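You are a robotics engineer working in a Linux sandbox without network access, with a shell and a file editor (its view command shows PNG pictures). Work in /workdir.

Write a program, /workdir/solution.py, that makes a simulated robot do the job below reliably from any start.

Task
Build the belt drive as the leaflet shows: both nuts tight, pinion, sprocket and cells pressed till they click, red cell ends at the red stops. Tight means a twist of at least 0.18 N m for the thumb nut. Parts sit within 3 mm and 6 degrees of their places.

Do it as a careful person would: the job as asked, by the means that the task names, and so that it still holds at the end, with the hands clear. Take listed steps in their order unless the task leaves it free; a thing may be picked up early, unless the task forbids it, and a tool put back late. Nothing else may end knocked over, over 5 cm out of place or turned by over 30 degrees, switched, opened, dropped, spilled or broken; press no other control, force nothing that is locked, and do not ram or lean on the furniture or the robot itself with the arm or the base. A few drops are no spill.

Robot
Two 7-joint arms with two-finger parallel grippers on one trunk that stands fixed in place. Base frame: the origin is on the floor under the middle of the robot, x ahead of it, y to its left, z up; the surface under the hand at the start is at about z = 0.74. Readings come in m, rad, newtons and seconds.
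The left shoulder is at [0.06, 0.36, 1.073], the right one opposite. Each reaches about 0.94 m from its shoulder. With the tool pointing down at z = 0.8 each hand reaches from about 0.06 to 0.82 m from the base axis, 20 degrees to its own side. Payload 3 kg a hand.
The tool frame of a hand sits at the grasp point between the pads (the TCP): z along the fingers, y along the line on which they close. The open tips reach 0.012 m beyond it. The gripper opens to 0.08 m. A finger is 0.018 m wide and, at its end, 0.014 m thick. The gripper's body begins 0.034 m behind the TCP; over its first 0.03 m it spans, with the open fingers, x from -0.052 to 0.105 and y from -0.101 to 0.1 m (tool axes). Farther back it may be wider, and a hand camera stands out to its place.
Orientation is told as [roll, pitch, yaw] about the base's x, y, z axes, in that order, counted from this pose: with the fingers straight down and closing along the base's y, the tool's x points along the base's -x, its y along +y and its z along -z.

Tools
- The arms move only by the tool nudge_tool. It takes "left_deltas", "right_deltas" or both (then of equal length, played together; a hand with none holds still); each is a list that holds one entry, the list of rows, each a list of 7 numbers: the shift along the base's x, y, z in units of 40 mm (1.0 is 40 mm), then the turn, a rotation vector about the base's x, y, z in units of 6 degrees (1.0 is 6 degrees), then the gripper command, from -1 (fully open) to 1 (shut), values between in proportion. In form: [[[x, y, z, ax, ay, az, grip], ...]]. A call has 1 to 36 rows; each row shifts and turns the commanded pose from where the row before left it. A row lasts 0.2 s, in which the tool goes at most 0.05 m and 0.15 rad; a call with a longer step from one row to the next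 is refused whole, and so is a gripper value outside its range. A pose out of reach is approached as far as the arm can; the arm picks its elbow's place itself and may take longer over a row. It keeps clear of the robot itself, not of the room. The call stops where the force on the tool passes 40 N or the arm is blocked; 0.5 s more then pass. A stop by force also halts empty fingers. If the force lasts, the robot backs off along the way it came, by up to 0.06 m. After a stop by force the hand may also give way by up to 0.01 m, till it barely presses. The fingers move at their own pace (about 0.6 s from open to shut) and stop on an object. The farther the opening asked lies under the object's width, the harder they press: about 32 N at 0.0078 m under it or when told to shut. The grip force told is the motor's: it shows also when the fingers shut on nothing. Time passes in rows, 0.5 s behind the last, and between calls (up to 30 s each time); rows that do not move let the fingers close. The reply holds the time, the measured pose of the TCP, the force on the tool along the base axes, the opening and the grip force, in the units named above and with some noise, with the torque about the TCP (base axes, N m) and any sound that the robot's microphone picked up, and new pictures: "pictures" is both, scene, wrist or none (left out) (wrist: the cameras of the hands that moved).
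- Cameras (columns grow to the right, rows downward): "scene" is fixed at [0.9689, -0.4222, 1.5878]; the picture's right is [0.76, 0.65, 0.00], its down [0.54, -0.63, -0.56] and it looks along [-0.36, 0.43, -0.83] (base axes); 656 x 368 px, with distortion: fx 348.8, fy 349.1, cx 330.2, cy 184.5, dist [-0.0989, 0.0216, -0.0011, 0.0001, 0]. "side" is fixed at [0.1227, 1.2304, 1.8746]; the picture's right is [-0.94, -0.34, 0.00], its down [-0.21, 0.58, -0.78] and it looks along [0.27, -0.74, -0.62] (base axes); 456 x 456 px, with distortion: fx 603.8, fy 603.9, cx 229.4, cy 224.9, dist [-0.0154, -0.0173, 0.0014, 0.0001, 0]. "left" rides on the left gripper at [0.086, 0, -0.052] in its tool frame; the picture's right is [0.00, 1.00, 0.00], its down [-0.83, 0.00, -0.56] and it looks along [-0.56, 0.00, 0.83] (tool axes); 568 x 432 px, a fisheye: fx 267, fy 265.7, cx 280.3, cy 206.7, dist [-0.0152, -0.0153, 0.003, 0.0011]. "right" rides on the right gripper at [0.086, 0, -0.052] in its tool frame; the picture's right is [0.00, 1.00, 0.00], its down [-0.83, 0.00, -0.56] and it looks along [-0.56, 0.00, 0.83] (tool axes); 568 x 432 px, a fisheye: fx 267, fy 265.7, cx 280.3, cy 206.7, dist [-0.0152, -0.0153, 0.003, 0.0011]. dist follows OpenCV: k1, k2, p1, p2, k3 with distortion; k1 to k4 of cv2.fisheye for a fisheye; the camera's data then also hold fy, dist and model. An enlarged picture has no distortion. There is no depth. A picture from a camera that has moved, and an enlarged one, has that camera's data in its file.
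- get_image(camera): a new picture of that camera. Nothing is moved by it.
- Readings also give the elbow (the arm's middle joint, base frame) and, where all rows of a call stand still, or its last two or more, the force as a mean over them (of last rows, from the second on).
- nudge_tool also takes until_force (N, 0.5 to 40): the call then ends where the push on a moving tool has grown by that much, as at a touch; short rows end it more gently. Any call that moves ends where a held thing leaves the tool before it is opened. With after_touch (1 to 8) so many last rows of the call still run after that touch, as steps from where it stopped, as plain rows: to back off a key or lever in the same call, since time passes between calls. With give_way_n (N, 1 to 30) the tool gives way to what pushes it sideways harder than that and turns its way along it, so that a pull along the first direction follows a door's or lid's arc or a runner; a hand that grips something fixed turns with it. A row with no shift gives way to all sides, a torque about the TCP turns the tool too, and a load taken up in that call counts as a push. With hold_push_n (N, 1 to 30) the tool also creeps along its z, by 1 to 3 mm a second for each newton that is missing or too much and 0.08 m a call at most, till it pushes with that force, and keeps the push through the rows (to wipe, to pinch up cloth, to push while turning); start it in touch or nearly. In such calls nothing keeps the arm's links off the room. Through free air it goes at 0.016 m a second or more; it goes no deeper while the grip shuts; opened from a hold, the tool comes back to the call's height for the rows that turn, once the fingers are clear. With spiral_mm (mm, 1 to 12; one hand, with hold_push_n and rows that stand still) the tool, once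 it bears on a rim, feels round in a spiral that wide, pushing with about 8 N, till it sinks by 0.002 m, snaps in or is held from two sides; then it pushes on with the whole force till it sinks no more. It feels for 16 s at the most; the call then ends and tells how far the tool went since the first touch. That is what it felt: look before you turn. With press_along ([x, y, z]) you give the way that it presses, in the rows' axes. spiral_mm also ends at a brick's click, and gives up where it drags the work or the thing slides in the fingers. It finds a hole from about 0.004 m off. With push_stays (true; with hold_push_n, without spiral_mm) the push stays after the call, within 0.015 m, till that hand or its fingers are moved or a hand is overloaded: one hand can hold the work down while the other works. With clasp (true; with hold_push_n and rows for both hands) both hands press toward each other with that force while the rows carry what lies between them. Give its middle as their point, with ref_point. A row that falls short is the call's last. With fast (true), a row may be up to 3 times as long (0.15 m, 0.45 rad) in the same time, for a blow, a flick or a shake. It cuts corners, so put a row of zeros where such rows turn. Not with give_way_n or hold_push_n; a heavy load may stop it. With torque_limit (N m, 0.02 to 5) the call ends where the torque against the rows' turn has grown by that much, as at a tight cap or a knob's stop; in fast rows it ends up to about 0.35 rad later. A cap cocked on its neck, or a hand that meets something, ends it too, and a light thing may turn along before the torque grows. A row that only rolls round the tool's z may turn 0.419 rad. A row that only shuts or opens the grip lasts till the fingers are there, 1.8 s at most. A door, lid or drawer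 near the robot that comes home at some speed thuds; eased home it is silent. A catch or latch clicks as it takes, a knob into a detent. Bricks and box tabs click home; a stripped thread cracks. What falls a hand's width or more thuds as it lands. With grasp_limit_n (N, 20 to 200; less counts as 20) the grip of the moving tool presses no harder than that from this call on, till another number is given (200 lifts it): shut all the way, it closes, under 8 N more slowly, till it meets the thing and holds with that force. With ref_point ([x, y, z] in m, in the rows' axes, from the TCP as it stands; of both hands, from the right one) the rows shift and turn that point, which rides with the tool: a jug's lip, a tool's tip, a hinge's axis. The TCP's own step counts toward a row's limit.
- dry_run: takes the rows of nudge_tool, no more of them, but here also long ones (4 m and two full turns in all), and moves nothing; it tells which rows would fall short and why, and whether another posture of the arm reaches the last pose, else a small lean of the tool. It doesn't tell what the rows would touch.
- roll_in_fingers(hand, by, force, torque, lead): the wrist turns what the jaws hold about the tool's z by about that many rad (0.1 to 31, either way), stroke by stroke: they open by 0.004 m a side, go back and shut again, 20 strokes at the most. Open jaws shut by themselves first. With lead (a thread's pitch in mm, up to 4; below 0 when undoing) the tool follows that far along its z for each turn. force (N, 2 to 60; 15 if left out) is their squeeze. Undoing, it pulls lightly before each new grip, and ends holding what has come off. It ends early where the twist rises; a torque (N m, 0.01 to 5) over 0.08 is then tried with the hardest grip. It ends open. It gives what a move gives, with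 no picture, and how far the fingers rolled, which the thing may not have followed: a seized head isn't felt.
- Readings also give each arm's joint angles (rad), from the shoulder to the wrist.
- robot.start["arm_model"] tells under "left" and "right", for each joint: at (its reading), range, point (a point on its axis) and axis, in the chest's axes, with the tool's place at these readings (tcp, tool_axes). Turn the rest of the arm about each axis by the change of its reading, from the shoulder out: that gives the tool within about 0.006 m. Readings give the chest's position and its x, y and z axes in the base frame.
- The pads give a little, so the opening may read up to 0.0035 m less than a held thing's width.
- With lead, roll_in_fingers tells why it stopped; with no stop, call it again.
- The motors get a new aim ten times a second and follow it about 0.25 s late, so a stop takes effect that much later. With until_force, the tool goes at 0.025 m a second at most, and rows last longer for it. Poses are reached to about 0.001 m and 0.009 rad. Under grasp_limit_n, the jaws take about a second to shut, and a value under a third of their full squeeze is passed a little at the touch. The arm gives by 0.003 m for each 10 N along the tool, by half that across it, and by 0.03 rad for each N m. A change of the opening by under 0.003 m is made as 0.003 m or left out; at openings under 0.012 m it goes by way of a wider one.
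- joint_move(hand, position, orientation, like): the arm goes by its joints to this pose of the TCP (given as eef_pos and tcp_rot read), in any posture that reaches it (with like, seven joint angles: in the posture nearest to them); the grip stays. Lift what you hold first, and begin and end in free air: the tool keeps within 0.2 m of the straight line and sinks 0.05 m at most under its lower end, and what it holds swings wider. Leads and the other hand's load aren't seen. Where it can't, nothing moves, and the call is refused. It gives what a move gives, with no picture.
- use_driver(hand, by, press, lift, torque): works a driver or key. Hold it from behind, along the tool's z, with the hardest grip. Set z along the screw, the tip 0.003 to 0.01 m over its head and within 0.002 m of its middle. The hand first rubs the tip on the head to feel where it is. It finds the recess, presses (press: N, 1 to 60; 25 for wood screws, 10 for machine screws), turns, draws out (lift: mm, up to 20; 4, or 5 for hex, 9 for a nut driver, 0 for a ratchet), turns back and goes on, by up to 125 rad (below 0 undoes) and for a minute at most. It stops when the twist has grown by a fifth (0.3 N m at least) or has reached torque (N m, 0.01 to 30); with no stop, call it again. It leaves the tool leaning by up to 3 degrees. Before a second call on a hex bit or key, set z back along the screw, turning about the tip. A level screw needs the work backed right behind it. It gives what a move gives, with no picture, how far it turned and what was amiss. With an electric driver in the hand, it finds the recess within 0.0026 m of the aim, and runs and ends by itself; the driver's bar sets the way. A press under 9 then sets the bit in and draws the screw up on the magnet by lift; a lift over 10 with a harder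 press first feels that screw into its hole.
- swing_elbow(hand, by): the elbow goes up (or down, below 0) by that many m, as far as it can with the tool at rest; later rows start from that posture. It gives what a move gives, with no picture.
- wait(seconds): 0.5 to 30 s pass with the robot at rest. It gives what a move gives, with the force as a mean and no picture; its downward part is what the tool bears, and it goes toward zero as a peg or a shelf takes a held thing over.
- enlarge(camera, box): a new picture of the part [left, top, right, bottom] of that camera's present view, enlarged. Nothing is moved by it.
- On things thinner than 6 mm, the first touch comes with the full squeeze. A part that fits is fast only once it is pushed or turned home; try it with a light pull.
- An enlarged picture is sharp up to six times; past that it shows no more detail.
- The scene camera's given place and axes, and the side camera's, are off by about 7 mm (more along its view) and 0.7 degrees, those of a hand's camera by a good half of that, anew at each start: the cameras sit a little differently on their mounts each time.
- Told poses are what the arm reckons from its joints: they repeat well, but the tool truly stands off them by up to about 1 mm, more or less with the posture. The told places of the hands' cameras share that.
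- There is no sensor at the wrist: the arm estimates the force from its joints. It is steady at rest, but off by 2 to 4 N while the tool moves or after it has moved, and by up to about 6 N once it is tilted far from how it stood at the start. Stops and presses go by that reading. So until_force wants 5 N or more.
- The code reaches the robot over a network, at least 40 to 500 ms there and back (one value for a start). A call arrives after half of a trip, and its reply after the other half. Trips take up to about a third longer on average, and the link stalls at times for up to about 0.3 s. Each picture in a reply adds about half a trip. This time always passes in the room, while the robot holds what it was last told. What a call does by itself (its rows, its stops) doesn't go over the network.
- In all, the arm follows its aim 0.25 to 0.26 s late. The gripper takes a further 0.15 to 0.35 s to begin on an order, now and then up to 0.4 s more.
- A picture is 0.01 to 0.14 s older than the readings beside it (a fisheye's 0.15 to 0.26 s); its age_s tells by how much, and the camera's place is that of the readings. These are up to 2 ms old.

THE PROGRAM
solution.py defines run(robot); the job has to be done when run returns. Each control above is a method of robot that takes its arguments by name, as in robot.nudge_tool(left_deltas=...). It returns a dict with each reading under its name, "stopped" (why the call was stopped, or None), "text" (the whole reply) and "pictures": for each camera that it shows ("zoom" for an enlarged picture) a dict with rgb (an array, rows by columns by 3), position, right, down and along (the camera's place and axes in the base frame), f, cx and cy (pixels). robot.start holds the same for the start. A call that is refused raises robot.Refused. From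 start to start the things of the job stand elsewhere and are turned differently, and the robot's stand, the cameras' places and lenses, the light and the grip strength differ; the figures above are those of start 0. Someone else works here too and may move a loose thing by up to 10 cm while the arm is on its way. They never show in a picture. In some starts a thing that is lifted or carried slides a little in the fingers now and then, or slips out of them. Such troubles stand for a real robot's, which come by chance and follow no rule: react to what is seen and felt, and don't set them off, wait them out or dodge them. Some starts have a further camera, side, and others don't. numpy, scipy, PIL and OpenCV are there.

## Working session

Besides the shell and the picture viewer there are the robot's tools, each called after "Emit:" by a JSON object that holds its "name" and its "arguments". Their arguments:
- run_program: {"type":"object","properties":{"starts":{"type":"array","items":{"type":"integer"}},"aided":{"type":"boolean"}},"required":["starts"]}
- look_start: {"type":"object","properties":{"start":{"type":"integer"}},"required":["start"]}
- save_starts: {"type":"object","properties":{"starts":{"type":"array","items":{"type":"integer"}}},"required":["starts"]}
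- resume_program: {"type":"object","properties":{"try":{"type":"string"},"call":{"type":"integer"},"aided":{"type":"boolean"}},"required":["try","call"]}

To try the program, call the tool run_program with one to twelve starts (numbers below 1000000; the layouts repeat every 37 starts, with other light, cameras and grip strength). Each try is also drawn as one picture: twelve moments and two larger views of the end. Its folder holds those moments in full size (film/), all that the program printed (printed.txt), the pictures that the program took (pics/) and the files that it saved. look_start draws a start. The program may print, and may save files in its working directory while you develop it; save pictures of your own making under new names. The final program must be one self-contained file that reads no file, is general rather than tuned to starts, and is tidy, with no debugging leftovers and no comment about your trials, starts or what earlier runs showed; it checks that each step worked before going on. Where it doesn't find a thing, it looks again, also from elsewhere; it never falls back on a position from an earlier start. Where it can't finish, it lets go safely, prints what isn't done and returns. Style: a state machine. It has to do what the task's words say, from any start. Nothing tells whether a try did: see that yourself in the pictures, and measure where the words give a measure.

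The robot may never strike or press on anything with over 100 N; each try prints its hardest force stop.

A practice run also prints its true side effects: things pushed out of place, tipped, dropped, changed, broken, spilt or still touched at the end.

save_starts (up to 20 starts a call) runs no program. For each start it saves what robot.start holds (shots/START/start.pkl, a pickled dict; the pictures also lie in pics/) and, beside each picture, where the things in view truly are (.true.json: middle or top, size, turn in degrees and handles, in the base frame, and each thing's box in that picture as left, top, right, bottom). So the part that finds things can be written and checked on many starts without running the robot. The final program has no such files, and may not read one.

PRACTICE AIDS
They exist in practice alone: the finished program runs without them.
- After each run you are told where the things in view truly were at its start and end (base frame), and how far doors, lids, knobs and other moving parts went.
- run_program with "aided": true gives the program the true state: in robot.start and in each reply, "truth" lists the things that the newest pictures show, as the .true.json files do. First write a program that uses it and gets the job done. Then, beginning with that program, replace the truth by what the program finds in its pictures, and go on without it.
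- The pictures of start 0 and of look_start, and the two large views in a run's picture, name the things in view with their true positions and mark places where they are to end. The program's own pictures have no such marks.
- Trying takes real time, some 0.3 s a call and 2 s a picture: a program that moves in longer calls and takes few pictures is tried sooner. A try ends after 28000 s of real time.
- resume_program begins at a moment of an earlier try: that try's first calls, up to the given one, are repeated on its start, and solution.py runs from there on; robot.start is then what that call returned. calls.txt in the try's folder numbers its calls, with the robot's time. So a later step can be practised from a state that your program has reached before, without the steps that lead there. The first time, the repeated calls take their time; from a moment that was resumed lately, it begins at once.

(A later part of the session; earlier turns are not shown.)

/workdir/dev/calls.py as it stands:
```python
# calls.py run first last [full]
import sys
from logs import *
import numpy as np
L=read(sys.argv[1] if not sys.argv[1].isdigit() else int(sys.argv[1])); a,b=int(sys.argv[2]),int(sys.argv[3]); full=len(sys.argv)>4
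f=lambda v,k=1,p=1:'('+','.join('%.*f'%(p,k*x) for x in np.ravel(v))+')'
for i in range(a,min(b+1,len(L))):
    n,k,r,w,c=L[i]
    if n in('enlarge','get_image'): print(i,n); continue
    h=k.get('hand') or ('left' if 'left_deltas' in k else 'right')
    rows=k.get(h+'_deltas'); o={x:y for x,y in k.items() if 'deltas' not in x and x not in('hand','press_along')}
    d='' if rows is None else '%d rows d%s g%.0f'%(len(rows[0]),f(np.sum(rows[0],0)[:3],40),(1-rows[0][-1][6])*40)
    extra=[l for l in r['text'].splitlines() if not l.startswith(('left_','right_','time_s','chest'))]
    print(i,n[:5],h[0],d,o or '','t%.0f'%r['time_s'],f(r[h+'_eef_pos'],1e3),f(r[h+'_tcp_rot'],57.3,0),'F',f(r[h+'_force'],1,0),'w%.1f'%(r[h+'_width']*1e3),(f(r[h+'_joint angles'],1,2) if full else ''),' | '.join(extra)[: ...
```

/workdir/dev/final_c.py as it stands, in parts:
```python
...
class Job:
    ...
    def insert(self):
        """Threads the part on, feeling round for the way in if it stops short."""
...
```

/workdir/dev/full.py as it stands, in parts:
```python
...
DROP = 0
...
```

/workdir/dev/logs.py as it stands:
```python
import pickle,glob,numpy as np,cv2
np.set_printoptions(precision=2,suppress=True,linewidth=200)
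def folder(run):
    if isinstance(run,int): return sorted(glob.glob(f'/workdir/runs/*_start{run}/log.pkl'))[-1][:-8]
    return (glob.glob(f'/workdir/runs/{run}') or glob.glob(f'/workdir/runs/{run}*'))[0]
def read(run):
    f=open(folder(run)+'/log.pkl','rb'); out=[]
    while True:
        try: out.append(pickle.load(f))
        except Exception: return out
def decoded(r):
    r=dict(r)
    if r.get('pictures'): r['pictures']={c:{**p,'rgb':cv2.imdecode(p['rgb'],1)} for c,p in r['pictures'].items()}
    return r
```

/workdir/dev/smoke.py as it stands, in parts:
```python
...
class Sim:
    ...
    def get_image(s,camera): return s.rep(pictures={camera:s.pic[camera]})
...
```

View /workdir/runs/031_start276/film.png

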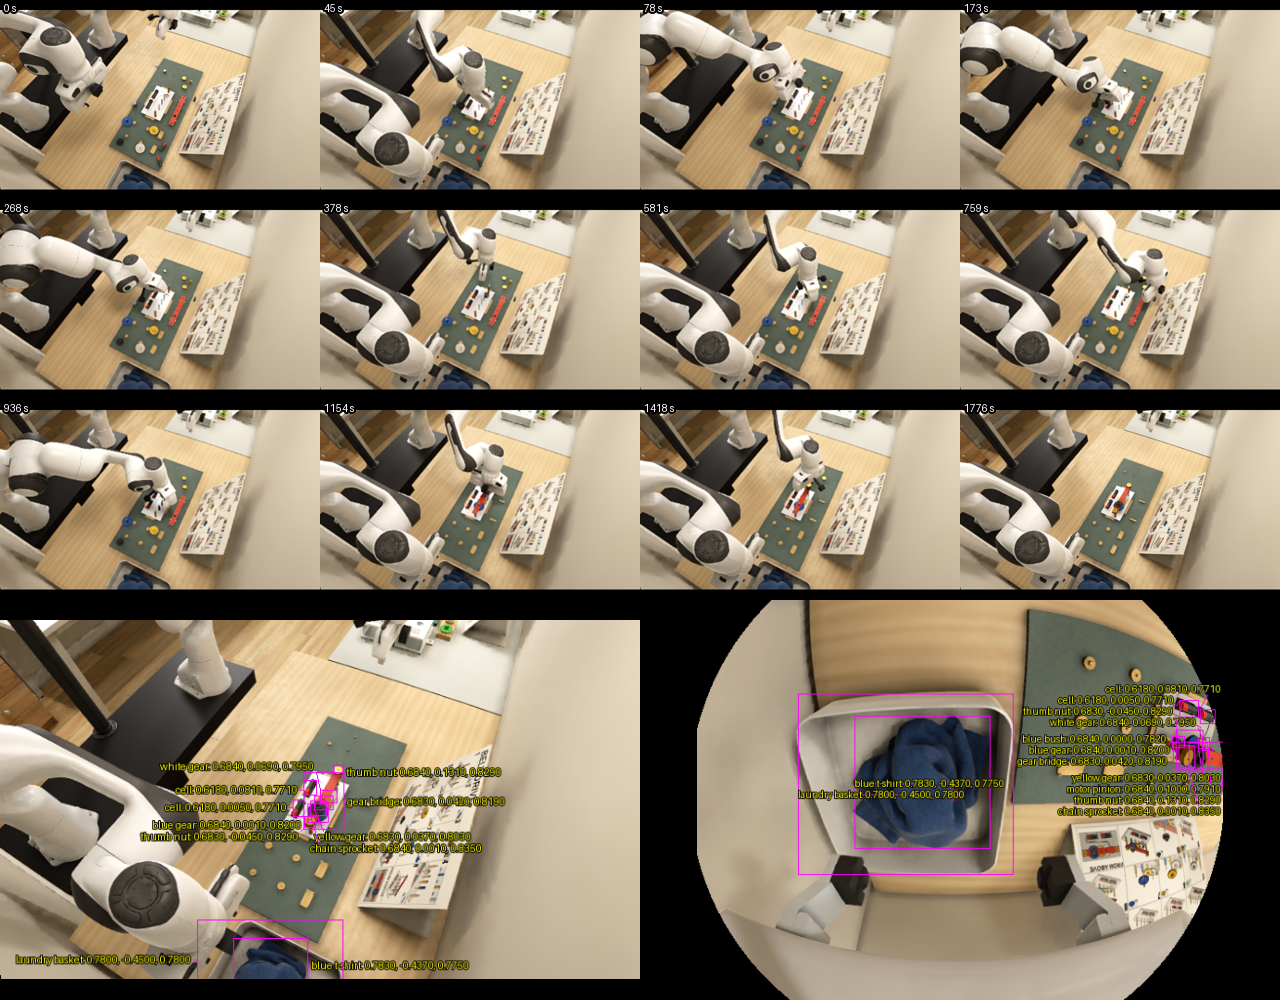

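```bash
cd /workdir; cat dev/pm.py; for s in 276 279; do echo == $s; cat runs/031_start$s/printed.txt | head -8; awk 'NR>150 && NR<330 {printf "%s:%s:%s ", $1,$2,substr($4,1,2)}' runs/031_start$s/calls.txt; echo; done; grep -l "not felt" runs/*/printed.txt runs/*/spy.txt; grep -h "not felt" runs/*/printed.txt runs/*/spy.txt
```

```text
# pm.py run first last out [cols size]
import glob,os,sys,cv2,numpy as np
def mont(run,a,b,out,cols=6,size=260):
    fs=[f for f in sorted(glob.glob('/workdir/runs/'+run+'/pics/*.png'),key=lambda f:int(os.path.basename(f).split('_')[0])) if a<=int(os.path.basename(f).split('_')[0])<=b]
    ims=[]
    for f in fs:
        im=cv2.imread(f); h,w=im.shape[:2]; s=size/max(h,w); im=cv2.resize(im,None,fx=s,fy=s,interpolation=cv2.INTER_AREA)
        c=np.zeros((size,size,3),np.uint8); c[:im.shape[0],:im.shape[1]]=im[:size,:size]
        cv2.putText(c,os.path.basename(f)[:-4],(3,14),0,0.5,(255,0,255),2); ims.append(c)
    while len(ims)%cols: ims.append(np.zeros((size,size,3),np.uint8))
    cv2.imwrite('/workdir/pics/'+out,np.vstack([np.hstack(ims[i:i+cols]) for i in range(0,len(ims),cols)])); print(len(fs))
if __name__=='__main__': mont(sys.argv[1],int(sys.argv[2]),int(sys.argv[3]),sys.argv[4],*map(int,sys.argv[5:]))
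== 276
Done: press the first cell in.
Done: press the second cell in.
Done: set the motor in its well.
Trouble in 'aim': the left arm was stopped: stopped in row 9 (left hand): the held thing left the tool; the commanded pose is now the measured one.
Done, but not felt to be fast: press the pinion on.
Done: put the white bush on.
Done: put the yellow bush on.
Trouble in 'aim': the left arm was stopped: stopped in row 6 (left hand): the held thing left the tool; the commanded pose is now the measured one.
151:277.5:nu 152:279.4:nu 153:281.0:nu 154:282.4:nu 155:286.1:nu 156:287.4:wa 157:287.7:en 158:292.7:nu 159:294.0:wa 160:294.3:en 161:299.8:nu 162:305.4:nu 163:306.7:wa 164:307.0:en 165:308.9:nu 166:310.2:wa 167:310.5:en 168:315.6:nu 169:317.1:nu 170:319.5:nu 171:320.5:nu 172:321.9:nu 173:323.7:nu 174:328.4:nu 175:329.7:wa 176:330.0:en 177:331.5:wa 178:331.8:en 179:333.8:nu 180:335.1:wa 181:335.4:en 182:336.9:wa 183:337.2:en 184:339.9:nu 185:340.9:nu 186:341.9:nu 187:343.0:nu 188:345.0:nu 189:346.0:nu 190:347.0:nu 191:348.0:nu 192:349.2:nu 193:352.1:nu 194:353.7:nu 195:355.6:nu 196:357.4:nu 197:359.1:nu 198:362.7:nu 199:364.0:wa 200:364.3:en 201:369.3:nu 202:370.6:wa 203:370.9:en 204:378.1:nu 205:379.4:wa 206:379.7:en 207:381.5:nu 208:382.8:wa 209:383.1:en 210:386.4:nu 211:388.0:nu 212:390.4:nu 213:391.4:nu 214:392.8:nu 215:394.7:nu 216:397.1:nu 217:398.5:nu 218:400.3:nu 219:402.1:nu 220:402.5:ge 221:404.5:nu 222:404.8:ge 223:407.0:nu 224:407.3:ge 225:413.2:nu 226:414.5:wa 227:414.8:en 228:416.6:nu 229:417.9:wa 230:418.2:en 231:420.4:nu 232:422.0:nu 233:423.0:nu 234:424.1:nu 235:425.1:nu 236:427.5:nu 237:428.7:nu 238:429.9:nu 239:431.7:nu 240:435.8:nu 241:437.1:wa 242:437.4:en 243:438.9:wa 244:439.2:en 245:441.0:nu 246:442.3:wa 247:442.6:en 248:444.0:wa 249:444.3:en 250:446.8:nu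 251:447.8:nu 252:448.8:nu 253:449.8:nu 254:450.8:nu 255:451.9:nu 256:453.1:nu 257:454.1:nu 258:455.3:nu 259:458.1:nu 260:459.7:nu 261:461.5:nu 262:463.9:nu 263:465.7:nu 264:467.3:nu 265:468.7:nu 266:470.2:nu 267:473.6:nu 268:474.6:nu 269:475.6:nu 270:476.7:nu 271:478.7:nu 272:480.5:nu 273:482.3:nu 274:484.1:nu 275:485.9:nu 276:487.4:nu 277:489.2:nu 278:490.5:wa 279:490.8:en 280:495.8:nu 281:497.1:wa 282:497.4:en 283:499.4:nu 284:501.0:nu 285:505.1:nu 286:506.1:nu 287:507.1:nu 288:508.1:nu 289:510.1:nu 290:511.9:nu 291:513.7:nu 292:515.5:nu 293:517.2:nu 294:518.6:nu 295:520.4:nu 296:521.6:wa 297:522.0:en 298:526.9:nu 299:528.2:wa 300:528.5:en 301:530.6:nu 302:532.6:nu 303:536.6:nu 304:537.6:nu 305:538.6:nu 306:539.7:nu 307:541.9:nu 308:543.7:nu 309:545.5:nu 310:547.3:nu 311:548.9:nu 312:550.4:nu 313:551.9:nu 314:553.2:wa 315:553.5:en 316:558.5:nu 317:559.8:wa 318:560.1:en 319:562.0:nu 320:563.9:nu 321:567.9:nu 322:569.9:nu 323:571.8:nu 324:573.6:nu 325:575.4:nu 326:577.2:nu 327:578.6:nu 328:580.7:nu 329:582.0:wa 
== 279
Done: press the first cell in.
Done: press the second cell in.
Done: set the motor in its well.
Trouble in 'aim': the left arm was stopped: stopped in row 7 (left hand): the held thing left the tool; the commanded pose is now the measured one.
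Done, but not felt to be fast: press the pinion on.
Done: put the white bush on.
Done: put the yellow bush on.
Done: put the blue bush on.
151:246.0:nu 152:247.1:wa 153:247.2:en 154:248.4:wa 155:248.5:en 156:250.5:nu 157:251.3:nu 158:252.2:nu 159:253.0:nu 160:254.0:nu 161:254.8:nu 162:255.7:nu 163:256.5:nu 164:257.5:nu 165:260.1:nu 166:261.6:nu 167:263.5:nu 168:265.2:nu 169:266.4:nu 170:267.6:nu 171:268.9:nu 172:273.9:nu 173:274.7:nu 174:275.5:nu 175:276.4:nu 176:278.2:nu 177:279.8:nu 178:281.4:nu 179:282.9:nu 180:284.1:nu 181:285.5:nu 182:286.6:wa 183:286.8:en 184:291.5:nu 185:292.6:wa 186:292.7:en 187:297.8:nu 188:301.9:nu 189:303.0:wa 190:303.1:en 191:304.6:nu 192:305.8:wa 193:305.9:en 194:309.2:nu 195:310.4:nu 196:311.3:nu 197:312.1:nu 198:312.9:nu 199:315.2:nu 200:316.4:nu 201:318.0:nu 202:321.5:nu 203:322.6:wa 204:322.7:en 205:323.9:wa 206:324.0:en 207:325.7:nu 208:326.9:wa 209:327.0:en 210:328.1:wa 211:328.2:en 212:330.5:nu 213:331.3:nu 214:332.1:nu 215:333.8:nu 216:334.8:nu 217:335.6:nu 218:336.4:nu 219:337.5:nu 220:340.1:nu 221:341.5:nu 222:343.1:nu 223:344.8:nu 224:346.2:nu 225:349.8:nu 226:350.9:wa 227:351.0:en 228:355.8:nu 229:356.9:wa 230:357.0:en 231:361.2:nu 232:362.3:wa 233:362.5:en 234:364.0:nu 235:365.1:wa 236:365.2:en 237:368.1:nu 238:369.6:nu 239:370.4:nu 240:372.6:nu 241:373.7:nu 242:374.9:nu 243:376.5:nu 244:378.3:nu 245:379.9:nu 246:381.6:nu 247:387.0:nu 248:387.1:ge 249:388.8:nu 250:388.9:ge 251:391.0:nu 252:391.2:ge 253:397.2:nu 254:398.3:wa 255:398.5:en 256:400.0:nu 257:401.2:wa 258:401.3:en 259:403.6:nu 260:405.1:nu 261:405.9:nu 262:406.7:nu 263:407.5:nu 264:409.8:nu 265:410.6:nu 266:411.8:nu 267:413.4:nu 268:416.5:nu 269:417.3:nu 270:418.4:wa 271:418.6:en 272:419.7:wa 273:419.9:en 274:421.4:nu 275:422.5:wa 276:422.6:en 277:423.8:wa 278:423.9:en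 279:426.8:nu 280:427.6:nu 281:428.5:nu 282:429.3:nu 283:430.3:nu 284:431.4:nu 285:432.2:nu 286:433.0:nu 287:433.8:nu 288:436.4:nu 289:437.9:nu 290:439.5:nu 291:441.1:nu 292:442.8:nu 293:444.2:nu 294:445.5:nu 295:446.7:nu 296:450.2:nu 297:451.0:nu 298:452.8:nu 299:454.4:nu 300:456.0:nu 301:457.7:nu 302:459.4:nu 303:460.6:nu 304:462.5:nu 305:463.6:wa 306:463.7:en 307:468.4:nu 308:469.5:wa 309:469.7:en 310:471.4:nu 311:473.0:nu 312:476.9:nu 313:477.7:nu 314:478.5:nu 315:480.4:nu 316:482.0:nu 317:483.6:nu 318:485.2:nu 319:486.7:nu 320:487.9:nu 321:489.4:nu 322:490.6:wa 323:490.7:en 324:495.4:nu 325:496.5:wa 326:496.6:en 327:498.4:nu 328:500.0:nu 329:503.9:nu 
runs/031_start276/printed.txt
runs/031_start279/printed.txt
runs/029_start261/spy.txt
runs/029_start263/spy.txt
runs/029_start265/spy.txt
runs/029_start267/spy.txt
Done, but not felt to be fast: press the pinion on.
Done, but not felt to be fast: press the pinion on.
Done, but not felt to be fast: tighten the second nut.
Done, but not felt to be fast: tighten the second nut.
Done, but not felt to be fast: tighten the first nut.
Done, but not felt to be fast: press the sprocket on.
```

```bash
cd /workdir; python3 dev/pm.py 031_start276 204 300 a.png 6 260;  python3 dev/pm.py 031_start279 231 324 b.png 6 260; for s in 261 263 265 267; do echo == $s; grep -B22 "not felt" runs/029_start$s/spy.txt | cut -c1-170 | head -30; done
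```

```text
17
17
== 261
      in hand 0.66 (0.0,0.2,4.3) rot(-0.0,-0.1,0.0)
      seat (0.1,0.6,0.0) rot(0.0,0.0,0.0)
[1050] insert t1863
[1058] tighten t1873
      roll (683.1,-94.5,846.4) fingers rolled: 1.745 ed: the grip shut on nothing [('(684.0,82.0,829.0)', -110.0, 0), ('(683.0,-94.0,830.0)', 153.0, 180)]
[1063] verify t1898
      seated? 0.60 (-0.1,0.6,-0.6) rot(0.0,0.0,-0.0)
[1070] regrip t1907
[1073] tighten t1916
      roll (684.2,-94.1,850.8) fingers rolled: 0.0 s are shut, and hold nothing [('(684.0,82.0,829.0)', -110.0, 0), ('(684.0,-94.0,829.0)', 153.0, 180)]
[1078] verify t1923
      seated? 0.58 (0.1,0.6,-0.7) rot(0.0,0.0,-0.0)
[1085] regrip t1932
[1088] tighten t1939
      roll (683.6,-93.8,850.8) fingers rolled: 0.0 s are shut, and hold nothing [('(684.0,82.0,829.0)', -110.0, 0), ('(684.0,-94.0,829.0)', 153.0, 180)]
[1096] verify t1948
      seated? 0.56 (0.1,0.8,-0.4) rot(0.0,0.0,-0.0)
[1103] regrip t1958
[1106] tighten t1964
      roll (684.3,-94.7,850.9) fingers rolled: 0.0 s are shut, and hold nothing [('(684.0,82.0,829.0)', -110.0, 0), ('(684.0,-94.0,829.0)', 153.0, 180)]
[1112] verify t1972
      seated? 0.57 (0.1,0.5,-0.7) rot(0.0,0.0,-0.0)
Done, but not felt to be fast: tighten the second nut.
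== 263
      in hand 0.64 (0.0,-0.2,4.1) rot(0.0,-0.1,-0.0)
      seat (-0.0,0.2,0.0) rot(0.0,0.0,-0.0)
[1106] insert t2196
[1114] tighten t2208
      roll (683.6,-44.8,845.2) fingers rolled: 2.618 ed: the grip shut on nothing [('(684.0,131.0,829.0)', 152.0, 0), ('(683.0,-44.0,829.0)', 39.0, 180)]
[1119] verify t2234
      seated? 0.52 (0.5,0.2,-0.3) rot(0.0,0.0,-0.0)
[1126] regrip t2244
[1130] tighten t2254
      roll (684.3,-45.3,850.2) fingers rolled: 0.0 s are shut, and hold nothing [('(684.0,131.0,829.0)', 152.0, 0), ('(684.0,-45.0,829.0)', 39.0, 180)]
[1139] verify t2268
      seated? 0.48 (0.4,0.1,0.1) rot(0.0,0.0,-0.0)
[1146] regrip t2279
[1152] tighten t2288
      roll (684.3,-44.8,850.2) fingers rolled: 0.0 s are shut, and hold nothing [('(684.0,131.0,829.0)', 152.0, 0), ('(684.0,-45.0,829.0)', 39.0, 180)]
[1161] verify t2302
      seated? 0.50 (0.6,0.2,-0.0) rot(0.0,0.0,-0.0)
[1168] regrip t2313
[1173] tighten t2322
      roll (684.4,-44.4,850.1) fingers rolled: 0.0 s are shut, and hold nothing [('(684.0,131.0,829.0)', 152.0, 0), ('(684.0,-45.0,829.0)', 39.0, 180)]
[1182] verify t2335
      seated? 0.51 (-0.1,0.2,-0.1) rot(0.0,0.0,-0.0)
Done, but not felt to be fast: tighten the second nut.
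== 265
      in hand 0.64 (-0.0,0.2,3.8) rot(0.1,-0.0,0.0)
      seat (0.5,0.4,0.0) rot(0.0,0.0,0.0)
[1068] insert t1837
[1077] tighten t1848
      roll (684.8,81.5,845.9) fingers rolled: 1.745 ed: the grip shut on nothing [('(685.0,81.0,829.0)', 53.0, 180)]
[1082] verify t1873
      seated? 0.58 (0.4,-0.0,-0.3) rot(0.0,0.0,-0.0)
[1089] regrip t1882
[1095] tighten t1894
      roll (683.8,81.8,850.1) fingers rolled: 0.0 s are shut, and hold nothing [('(685.0,81.0,829.0)', 53.0, 180)]
[1101] verify t1902
      seated? 0.58 (-0.4,0.3,-0.2) rot(0.0,0.0,-0.0)
[1108] regrip t1911
[1114] tighten t1920
      roll (684.8,81.6,849.8) fingers rolled: 0.0 s are shut, and hold nothing [('(684.0,82.0,829.0)', 53.0, 180)]
[1123] verify t1932
      seated? 0.58 (0.1,0.3,-0.0) rot(0.0,0.0,-0.0)
[1130] regrip t1942
[1134] tighten t1949
      roll (683.9,81.7,849.9) fingers rolled: 0.0 s are shut, and hold nothing [('(684.0,82.0,829.0)', 53.0, 180)]
[1140] verify t1958
      seated? 0.58 (0.1,0.5,0.0) rot(0.0,0.0,-0.0)
Done, but not felt to be fast: tighten the first nut.
== 267
[1349] release t2923
      push 20 {} z 838.7 clicks 2 
[1353] press t2930
      push 20 {} z 848.0 clicks 2 
      push 28 {} z 848.0 clicks 2 
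[1362] verify t2942
      seated? 0.37 (0.4,0.6,0.6) rot(0.0,0.0,-0.0)
[1369] press t2952
      push 20 {} z 848.1 clicks 2 
      push 28 {} z 848.1 clicks 2 
[1379] verify t2968
      seated? 0.40 (-0.2,-0.5,-0.2) rot(0.0,0.0,0.0)
[1386] press t2977
      push 20 {} z 848.0 clicks 2 
      push 28 {} z 848.0 clicks 2 
[1394] verify t2992
      seated? 0.49 (-0.9,-1.3,-1.3) rot(0.0,0.0,0.0)
[1401] press t3001
      push 20 {} z 848.1 clicks 2 
      push 28 {} z 848.0 clicks 2 
[1411] verify t3016
      seated? 0.40 (-0.0,-0.6,-1.0) rot(0.0,0.0,0.0)
Done, but not felt to be fast: press the sprocket on.
```

View /workdir/pics/a.png

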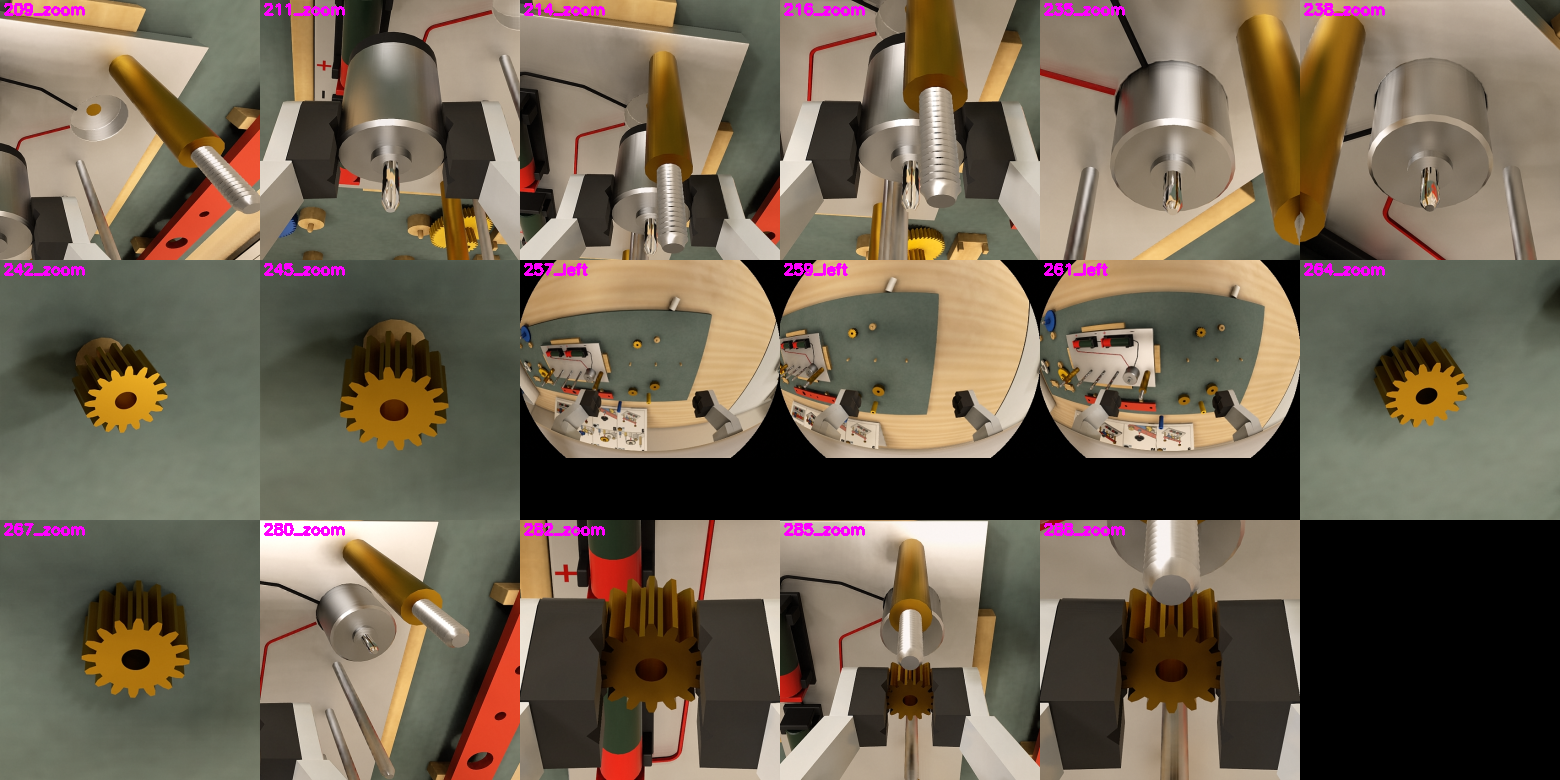

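View /workdir/pics/b.png

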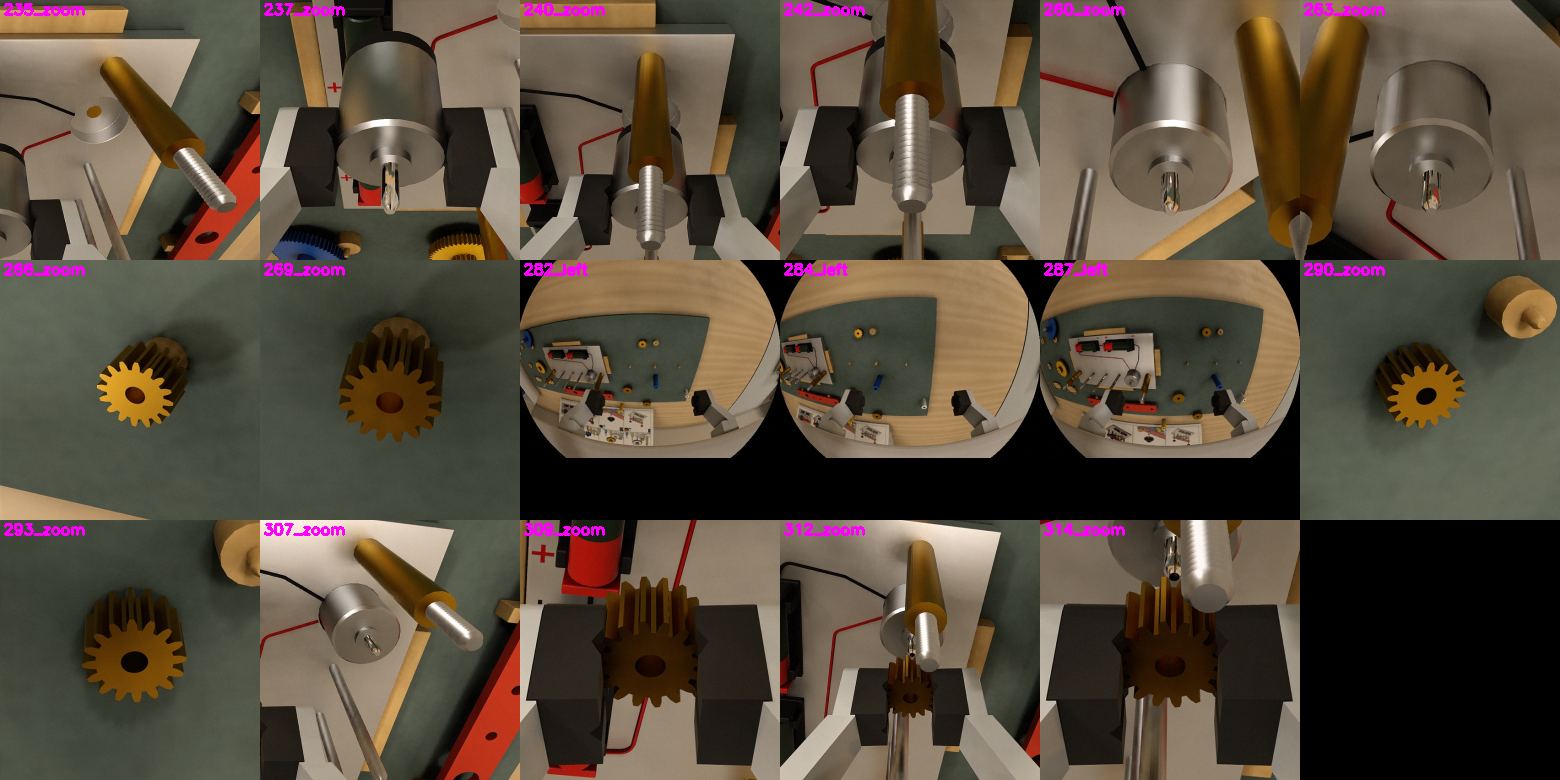

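```bash
cd /workdir/dev; cat > /tmp/t2.py <<'E'
import sys,glob,os; sys.path.insert(0,'/workdir/dev')
from logs import *
import pickle, numpy as np
for d in sorted(glob.glob('/workdir/runs/02[1-9]_*')):
    if not os.path.exists(d+'/log.pkl') or not os.path.exists(d+'/spy.txt'): continue
    spy=open(d+'/spy.txt').read()
    if not('029' in d or 'pinion' in ''.join(l for l in spy.splitlines() if l.startswith(('The ','Trouble',' DROP')))): continue
    L=read(os.path.basename(d)); out=[]; last=None
    for i,(n,k,r,*_) in enumerate(L):
        for t in r.get('truth') or []:
            if 'pinion' in t['name']:
                s=(round(t['centre'][2]*1e3),int(round(t.get('tilt',0)/20)*20))
                if s[1]!=(last or (0,-1))[1] or (s[0] in(791,792) and s!=last): out.append('%d:z%d t%d'%(i,*s))
                last=s
        if 'heard:' in r['text'] and 'snap' in r['text']: out.append('%d:SNAP'%i)
    print(os.path.basename(d),' '.join(out)[:400],'|',[l for l in spy.splitlines() if 'pinion on' in l]); del L
E
timeout 500 python3 /tmp/t2.py; grep -A60 "DROP sprocket" ../runs/029_start267/spy.txt | cut -c1-170 | head -70
```

```text
029_start259 0:z762 t0 188:SNAP 284:SNAP 374:z792 t0 375:z791 t0 375:SNAP 1556:SNAP | ['Done: press the pinion on.']
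029_start260 0:z762 t0 165:SNAP 245:SNAP 1193:SNAP | []
029_start261 0:z762 t0 182:SNAP 513:z792 t0 514:z791 t0 514:SNAP 1149:SNAP | ['Done: press the pinion on.']
029_start262 0:z762 t0 146:SNAP 228:SNAP 356:z792 t0 357:z791 t0 357:SNAP | ['Done: press the pinion on.']
029_start263 0:z762 t0 150:SNAP 244:SNAP 401:z792 t0 402:z791 t0 402:SNAP 1220:SNAP | ['Done: press the pinion on.']
029_start264 0:z762 t0 99:SNAP 149:SNAP 334:z792 t0 335:z791 t0 335:SNAP 1070:SNAP | ['Done: press the pinion on.']
029_start265 0:z762 t0 129:SNAP 221:SNAP 415:z792 t0 416:z791 t0 416:SNAP | ['Done: press the pinion on.']
029_start266 0:z762 t0 100:SNAP 182:SNAP 368:z792 t0 369:z791 t0 369:SNAP | ['Done: press the pinion on.']
029_start267 0:z762 t0 152:SNAP 499:z792 t0 500:z791 t0 500:SNAP 1173:z791 t0 | ['Done: press the pinion on.']
029_start268 0:z762 t0 145:SNAP 256:SNAP 340:z769 t80 | ['FAILED press the pinion on (17.0,77.6,7.0) t90', 'Not done: press the pinion on.']
029_start269 0:z762 t0 127:SNAP 355:z792 t0 356:z791 t0 356:SNAP 589:z807 t20 590:z802 t0 823:z851 t20 825:z797 t0 | ['Done: press the pinion on.']
029_start270 0:z762 t0 193:SNAP 270:SNAP 1234:SNAP | []
```

```bash
cd /workdir/runs; grep -H "DROP pinion" 029*/spy.txt | cut -c1-170; grep -n -i "sprocket" 029_start267/spy.txt | cut -c1-170; grep -n "FAILED\|Not done" 029_start267/spy.txt; cd ../dev; python3 calls.py 029_start267 1345 1356; python3 - <<'E'
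from logs import *
L=read('029_start259')
print([t for t in L[0][2]['truth'] if 'pinion' in t['name'] or 'sprocket' in t['name']])
print(L[375][2]['text'])
E
python3 calls.py 029_start259 366 380
```

```text
029_start261/spy.txt: DROP pinion from (-31.9,68.0,81.5) w0 to (-29.9,77.5,5.0) t0
029_start263/spy.txt: DROP pinion from (-64.4,225.5,80.0) w0 to (-63.6,225.1,1.0) t0
029_start265/spy.txt: DROP pinion from (-37.2,96.1,81.5) w0 to (-62.7,225.0,1.0) t0
029_start266/spy.txt: DROP pinion from (-63.9,224.4,70.4) w0 to (-64.3,223.9,1.0) t0
029_start268/spy.txt: DROP pinion from (-29.4,54.8,81.8) w0 to (11.0,77.6,8.0) t90
498:      seen sprocket 0.64 at (-83.0,-308.1,-3.5) tilt 0.0 moved (0.6,-0.3,0.2)
527:Done, but not felt to be fast: press the sprocket on.
98:FAILED press the second cell in (-650.6,353.3,-754.0) t171 (-39.9,-38.6,10.0) t1
100:Not done: press the second cell in.
1345 nudge r 1 rows d(-0.2,0.2,0.2) g0  t2917 (681.1,-49.5,858.2) (0,-0,-0) F (2,0,0) w18.7  right joints allow a turn about the tool's z of: [1.92, -4.538]
1346 nudge r 2 rows d(0.8,0.5,0.6) g0  t2918 (681.8,-48.7,859.8) (-0,-1,-0) F (1,0,-0) w18.7  right joints allow a turn about the tool's z of: [1.92, -4.538]
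1347 nudge r 2 rows d(0.1,-0.3,-1.0) g0  t2919 (682.0,-48.9,858.5) (-0,-1,-0) F (2,0,-0) w18.7  right joints allow a turn about the tool's z of: [1.92, -4.538]
1348 nudge r 10 rows d(-0.1,-0.1,-8.7) g0 {'until_force': 7} t2922 (682.3,-48.9,850.2) (-0,-1,-0) F (1,1,1) w18.7  right joints allow a turn about the tool's z of: [1.92, -4.538]
1349 nudge r 4 rows d(-0.4,-0.1,-5.1) g0 {'until_force': 7} t2923 (682.3,-48.8,844.4) (0,-0,0) F (1,1,0) w18.7  right joints allow a turn about the tool's z of: [2.094, -4.538]
1350 nudge r 5 rows d(0.0,0.0,0.0) g0 {'hold_push_n': 20} t2925 (683.8,-47.8,838.7) (0,-1,0) F (-2,-1,18) w18.6  right joints allow a turn about the tool's z of: [2.094, -4.538]
1351 nudge r 1 rows d(0.0,0.0,0.0) g28  t2927 (683.8,-47.8,838.7) (0,-1,0) F (1,1,0) w28.5  right joints allow a turn about the tool's z of: [1.92, -4.538]
1352 nudge r 5 rows d(-0.3,-0.1,20.0) g28  t2928 (681.7,-49.0,847.8) (0,-0,-0) F (1,-0,0) w28.5  right joints allow a turn about the tool's z of: [2.094, -4.538]
1353 nudge r 4 rows d(1.8,1.1,10.9) g28  t2930 (683.4,-48.2,858.5) (0,-1,0) F (1,-0,-1) w28.5  right joints allow a turn about the tool's z of: [2.094, -4.538]
1354 nudge r 3 rows d(0.0,0.0,15.0) g28  t2931 (683.5,-48.2,873.9) (0,-1,0) F (2,-0,-2) w28.5  right joints allow a turn about the tool's z of: [2.094, -4.538]
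1355 nudge r 1 rows d(0.0,0.0,0.0) g4  t2932 (683.5,-48.1,873.7) (0,-1,0) F (2,-0,-2) w3.0  right joints allow a turn about the tool's z of: [2.094, -4.538]
1356 nudge r 2 rows d(-0.8,-0.3,-6.7) g4  t2933 (682.5,-47.8,867.0) (0,-0,0) F (2,-1,0) w3.0  right joints allow a turn about the tool's z of: [2.094, -4.538]
[{'name': 'motor pinion', 'centre': [0.595, 0.268, 0.762], 'size': [0.015, 0.015, 0.01], 'yaw': -90.0, 'tilt': 0, 'foot_top_z': [0.757, 0.767]}, {'name': 'chain sprocket', 'centre': [0.564, -0.275, 0.756], 'size': [0.036, 0.036, 0.015], 'yaw': -89.0, 'tilt': 0, 'foot_top_z': [0.749, 0.764]}]
time_s: 608.5
left_eef_pos: [0.6853, 0.0998, 0.8005]
left_tcp_rot: [-0.002, 0.169, -1.433]
left_force: [-7.2, 2.1, 20.2]
left_mean force: [-6.44, 2.71, 16.99]
left_moment: [-0.08, -0.24, 0.04]
left_width: 0.0141
left_grasp_force: 35.0
left_joint angles: [0.255, 0.815, 0.201, 1.569, -0.375, 0.895, -0.778]
left_elbow: [0.3319, 0.2721, 1.231]
right_eef_pos: [0.6802, -0.3867, 0.9991]
right_tcp_rot: [0.0, 0.002, 0.003]
right_force: [-1.8, 0.0, 1.3]
right_mean force: [-1.82, 0.01, 1.25]
right_moment: [-0.01, -0.12, 0.18]
right_width: 0.0798
right_grasp_force: 0.1
right_joint angles: [0.014, 0.29, -0.063, 1.874, 0.021, 0.981, -0.059]
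right_elbow: [0.229, -0.3632, 1.352]
left joints allow a turn about the tool's z of: [3.142, -3.491]
chest position: [-0.0006, 0.0002, 1.0729]
chest axes: [[1.0, 0.0, 0.0006], [0.0, 1.0, 0.0], [-0.0006, 0.0, 1.0]]
heard: snap
366 nudge l 1 rows d(0.7,0.2,0.3) g0  t597 (684.7,101.4,814.0) (-0,10,-83) F (-1,0,-1) w14.1  left joints allow a turn about the tool's z of: [3.142, -3.491]
367 nudge l 1 rows d(-0.4,-0.6,0.2) g0  t598 (684.5,100.3,815.1) (0,10,-83) F (-2,0,1) w14.1  left joints allow a turn about the tool's z of: [3.142, -3.491]
368 nudge l 2 rows d(-0.2,0.5,-0.9) g0 {'until_force': 7} t599 (684.2,100.6,813.4) (0,10,-83) F (-3,-0,-0) w14.1  left joints allow a turn about the tool's z of: [3.142, -3.491]
369 nudge l 2 rows d(0.1,0.2,0.8) g0  t600 (684.5,100.6,814.7) (-0,10,-83) F (-2,-1,-0) w14.1  left joints allow a turn about the tool's z of: [3.142, -3.491]
370 nudge l 1 rows d(-0.2,0.2,-0.5) g0  t601 (683.8,101.2,814.2) (0,10,-83) F (-3,0,0) w14.1  left joints allow a turn about the tool's z of: [3.142, -3.491]
371 nudge l 1 rows d(0.5,-0.4,-0.0) g0  t602 (684.7,100.6,814.2) (0,10,-83) F (-3,-0,0) w14.1  left joints allow a turn about the tool's z of: [3.142, -3.491]
372 nudge l 1 rows d(-0.4,0.2,-0.0) g0  t603 (684.1,101.2,814.6) (0,10,-83) F (-2,-0,0) w14.1  left joints allow a turn about the tool's z of: [3.142, -3.491]
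373 nudge l 10 rows d(0.2,-0.4,-9.4) g0 {'until_force': 7} t605 (683.8,100.6,804.4) (-0,10,-83) F (-2,1,0) w14.1  left joints allow a turn about the tool's z of: [3.142, -3.491]
374 nudge l 4 rows d(0.5,0.2,-3.9) g0 {'until_force': 7} t607 (684.6,100.3,801.8) (-0,10,-82) F (-2,1,3) w14.1  left joints allow a turn about the tool's z of: [3.142, -3.491]
375 nudge l 5 rows d(0.0,0.0,0.0) g0 {'hold_push_n': 20} t608 (685.3,99.8,800.5) (-0,10,-82) F (-7,2,20) w14.1  left joints allow a turn about the tool's z of: [3.142, -3.491] | heard: snap
376 nudge l 1 rows d(0.0,0.0,0.0) g23  t611 (685.2,99.8,800.6) (-0,10,-82) F (-2,-1,0) w23.1  left joints allow a turn about the tool's z of: [3.142, -3.491]
377 nudge l 5 rows d(0.5,-3.4,19.7) g23  t612 (685.1,96.8,810.4) (-0,10,-82) F (-0,-1,1) w23.1  left joints allow a turn about the tool's z of: [3.142, -3.491]
378 nudge l 4 rows d(0.6,-0.4,9.9) g23  t614 (685.6,96.6,821.0) (-0,10,-82) F (-2,0,-1) w23.1  left joints allow a turn about the tool's z of: [3.142, -3.491]
379 nudge l 3 rows d(0.0,0.0,12.0) g23  t615 (685.7,96.9,833.0) (-0,10,-82) F (-2,1,0) w23.1  left joints allow a turn about the tool's z of: [3.142, -3.491]
380 nudge l 13 rows d(-1.5,4.6,-7.0) g80  t618 (684.4,101.7,825.1) (-0,0,-45) F (-2,0,-0) w79.8  left joints allow a turn about the tool's z of: [3.665, -2.967]
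```

```bash
cd /workdir/dev; python3 - <<'E'
from logs import *
L=read('029_start267')
last=None
for i,(n,k,r,*_) in enumerate(L):
    if i<1100: continue
    s=[(t['name'],t['centre'],t['tilt']) for t in r.get('truth') or [] if t['name'] in('chain sprocket','blue gear','gear bridge')]
    if s and s!=last and (i>1335 or i<1110): print(i,s); last=s
E
sed -n 485,512p ../runs/029_start267/spy.txt | cut -c1-150; cat logs.py
```

```text
1100 [('blue gear', [0.848, -0.057, 0.753], 131), ('gear bridge', [0.687, -0.005, 0.822], 176), ('chain sprocket', [0.575, -0.315, 0.756], 0)]
1336 [('blue gear', [0.848, -0.057, 0.753], 131), ('gear bridge', [0.684, -0.006, 0.819], 180), ('chain sprocket', [0.685, -0.049, 0.857], 0)]
1339 [('blue gear', [0.848, -0.057, 0.753], 131), ('gear bridge', [0.684, -0.006, 0.819], 180), ('chain sprocket', [0.683, -0.048, 0.85], 1)]
1340 [('blue gear', [0.848, -0.057, 0.753], 131), ('gear bridge', [0.684, -0.006, 0.819], 180), ('chain sprocket', [0.682, -0.048, 0.849], 1)]
1341 [('blue gear', [0.848, -0.057, 0.753], 131), ('gear bridge', [0.684, -0.006, 0.819], 180), ('chain sprocket', [0.683, -0.049, 0.849], 1)]
1342 [('blue gear', [0.848, -0.057, 0.753], 131), ('gear bridge', [0.684, -0.006, 0.819], 180), ('chain sprocket', [0.683, -0.048, 0.849], 1)]
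1343 [('blue gear', [0.848, -0.057, 0.753], 131), ('gear bridge', [0.684, -0.006, 0.819], 180), ('chain sprocket', [0.683, -0.049, 0.848], 1)]
1345 [('blue gear', [0.848, -0.057, 0.753], 131), ('gear bridge', [0.684, -0.006, 0.819], 180), ('chain sprocket', [0.682, -0.049, 0.848], 1)]
1346 [('blue gear', [0.848, -0.057, 0.753], 131), ('gear bridge', [0.684, -0.006, 0.819], 180), ('chain sprocket', [0.683, -0.049, 0.849], 1)]
1347 [('blue gear', [0.848, -0.057, 0.753], 131), ('gear bridge', [0.684, -0.006, 0.819], 180), ('chain sprocket', [0.683, -0.049, 0.848], 1)]
1348 [('blue gear', [0.848, -0.057, 0.753], 131), ('gear bridge', [0.684, -0.006, 0.819], 180), ('chain sprocket', [0.683, -0.049, 0.84], 1)]
1349 [('blue gear', [0.848, -0.057, 0.753], 131), ('gear bridge', [0.684, -0.006, 0.819], 180), ('chain sprocket', [0.683, -0.048, 0.834], 1)]
1350 [('blue gear', [0.848, -0.057, 0.753], 131), ('gear bridge', [0.684, -0.006, 0.819], 180), ('chain sprocket', [0.685, -0.048, 0.829], 0)]
1351 [('blue gear', [0.848, -0.057, 0.753], 131), ('gear bridge', [0.684, -0.006, 0.819], 180), ('chain sprocket', [0.684, -0.048, 0.829], 0)]
1352 [('blue gear', [0.848, -0.057, 0.753], 131), ('gear bridge', [0.684, -0.006, 0.819], 180), ('chain sprocket', [0.683, -0.048, 0.829], 0)]
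1359 [('blue gear', [0.848, -0.057, 0.753], 131), ('gear bridge', [0.684, -0.006, 0.819], 180), ('chain sprocket', [0.684, -0.048, 0.829], 0)]
1376 [('blue gear', [0.848, -0.057, 0.753], 131), ('gear bridge', [0.684, -0.006, 0.819], 180), ('chain sprocket', [0.685, -0.048, 0.829], 0)]
1377 [('blue gear', [0.848, -0.057, 0.753], 131), ('gear bridge', [0.684, -0.006, 0.819], 180), ('chain sprocket', [0.685, -0.047, 0.829], 0)]
1409 [('blue gear', [0.848, -0.057, 0.753], 131), ('gear bridge', [0.684, -0.006, 0.819], 180), ('chain sprocket', [0.686, -0.047, 0.829], 0)]
1410 [('blue gear', [0.848, -0.057, 0.753], 131), ('gear bridge', [0.684, -0.006, 0.819], 180), ('chain sprocket', [0.685, -0.047, 0.829], 0)]
[1276] insert t2640
[1284] tighten t2650
      roll (684.5,-93.6,842.8) fingers rolled: 14.992 [('(683.0,82.0,829.0)', -108.0, 0), ('(684.0,-94.0,833.0)', 70.0, 0)]
      roll (683.6,-93.8,839.3) fingers rolled: 14.992 [('(683.0,82.0,829.0)', -108.0, 0), ('(683.0,-94.0,831.0)', -69.0, 0)]
      roll (683.5,-94.1,839.2) fingers rolled: 9.529 rose to the torque asked for [('(683.0,81.0,829.0)', -108.0, 0), ('(683.0,-95.0,829.0)', -172.0, 
      roll (684.1,-94.3,839.0) fingers rolled: 2.007 [('(684.0,81.0,829.0)', -108.0, 0), ('(683.0,-95.0,829.0)', -174.0, 0)]
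      roll (684.1,-94.5,838.9) fingers rolled: 0.035 rose to the torque asked for [('(684.0,81.0,829.0)', -108.0, 0), ('(683.0,-95.0,829.0)', -174.0, 
[1306] verify t2866
      seated? 0.91 (-0.6,-0.9,0.9) rot(0.0,0.0,-0.1)
Done: tighten the second nut.
[1313] choose_part t2875
      plan right cost 1.1 lean 0 skew 0 tilt 2 st 444
[1313] inspect t2875
      seen sprocket 0.64 at (-83.0,-308.1,-3.5) tilt 0.0 moved (0.6,-0.3,0.2)
      plan right cost 0.1 lean 0 skew 0 tilt 0 st 440
[1320] pick_up t2887
[1328] aim t2899
      in hand 0.59 (-0.9,0.7,-1.1) rot(-0.0,0.5,-0.0)
      seat (-1.2,0.1,0.0) rot(0.0,0.0,-0.2)
[1338] insert t2909
[1349] release t2923
      push 20 {} z 838.7 clicks 2 
[1353] press t2930
      push 20 {} z 848.0 clicks 2 
      push 28 {} z 848.0 clicks 2 
[1362] verify t2942
      seated? 0.37 (0.4,0.6,0.6) rot(0.0,0.0,-0.0)
[1369] press t2952
import pickle,glob,numpy as np,cv2
np.set_printoptions(precision=2,suppress=True,linewidth=200)
def folder(run):
    if isinstance(run,int): return sorted(glob.glob(f'/workdir/runs/*_start{run}/log.pkl'))[-1][:-8]
    return (glob.glob(f'/workdir/runs/{run}') or glob.glob(f'/workdir/runs/{run}*'))[0]
def read(run):
    f=open(folder(run)+'/log.pkl','rb'); out=[]
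    while True:
        try: out.append(pickle.load(f))
        except Exception: return out
def decoded(r):
    r=dict(r)
    if r.get('pictures'): r['pictures']={c:{**p,'rgb':cv2.imdecode(p['rgb'],1)} for c,p in r['pictures'].items()}
    return r
```

```bash
cd /workdir; python3 - <<'E'
import cv2,numpy as np
fs=['031_start276/pics/242_zoom.png','031_start276/pics/245_zoom.png','031_start279/pics/266_zoom.png','031_start276/pics/264_zoom.png','031_start276/pics/267_zoom.png','031_start279/pics/290_zoom.png']
ims=[]
for f in fs:
    im=cv2.imread('runs/'+f); h,w=im.shape[:2]; im=im[h//5:h*4//5+20,w//5:w*4//5+20]; ims.append(np.clip(cv2.resize(im,(480,480),interpolation=cv2.INTER_CUBIC)*1.4,0,255).astype(np.uint8))
cv2.imwrite('pics/a.png',np.vstack([np.hstack(ims[:3]),np.hstack(ims[3:])]))
E
cat > solution.py <<'E'
def run(robot):
    r = robot.get_image(camera='left')
    print([t for t in r['truth'] if 'pinion' in t['name'] or 'motor' in t['name']])
    print({k: v for k, v in r.items() if k.startswith('left_')})
E
```

```text
(no output)
```

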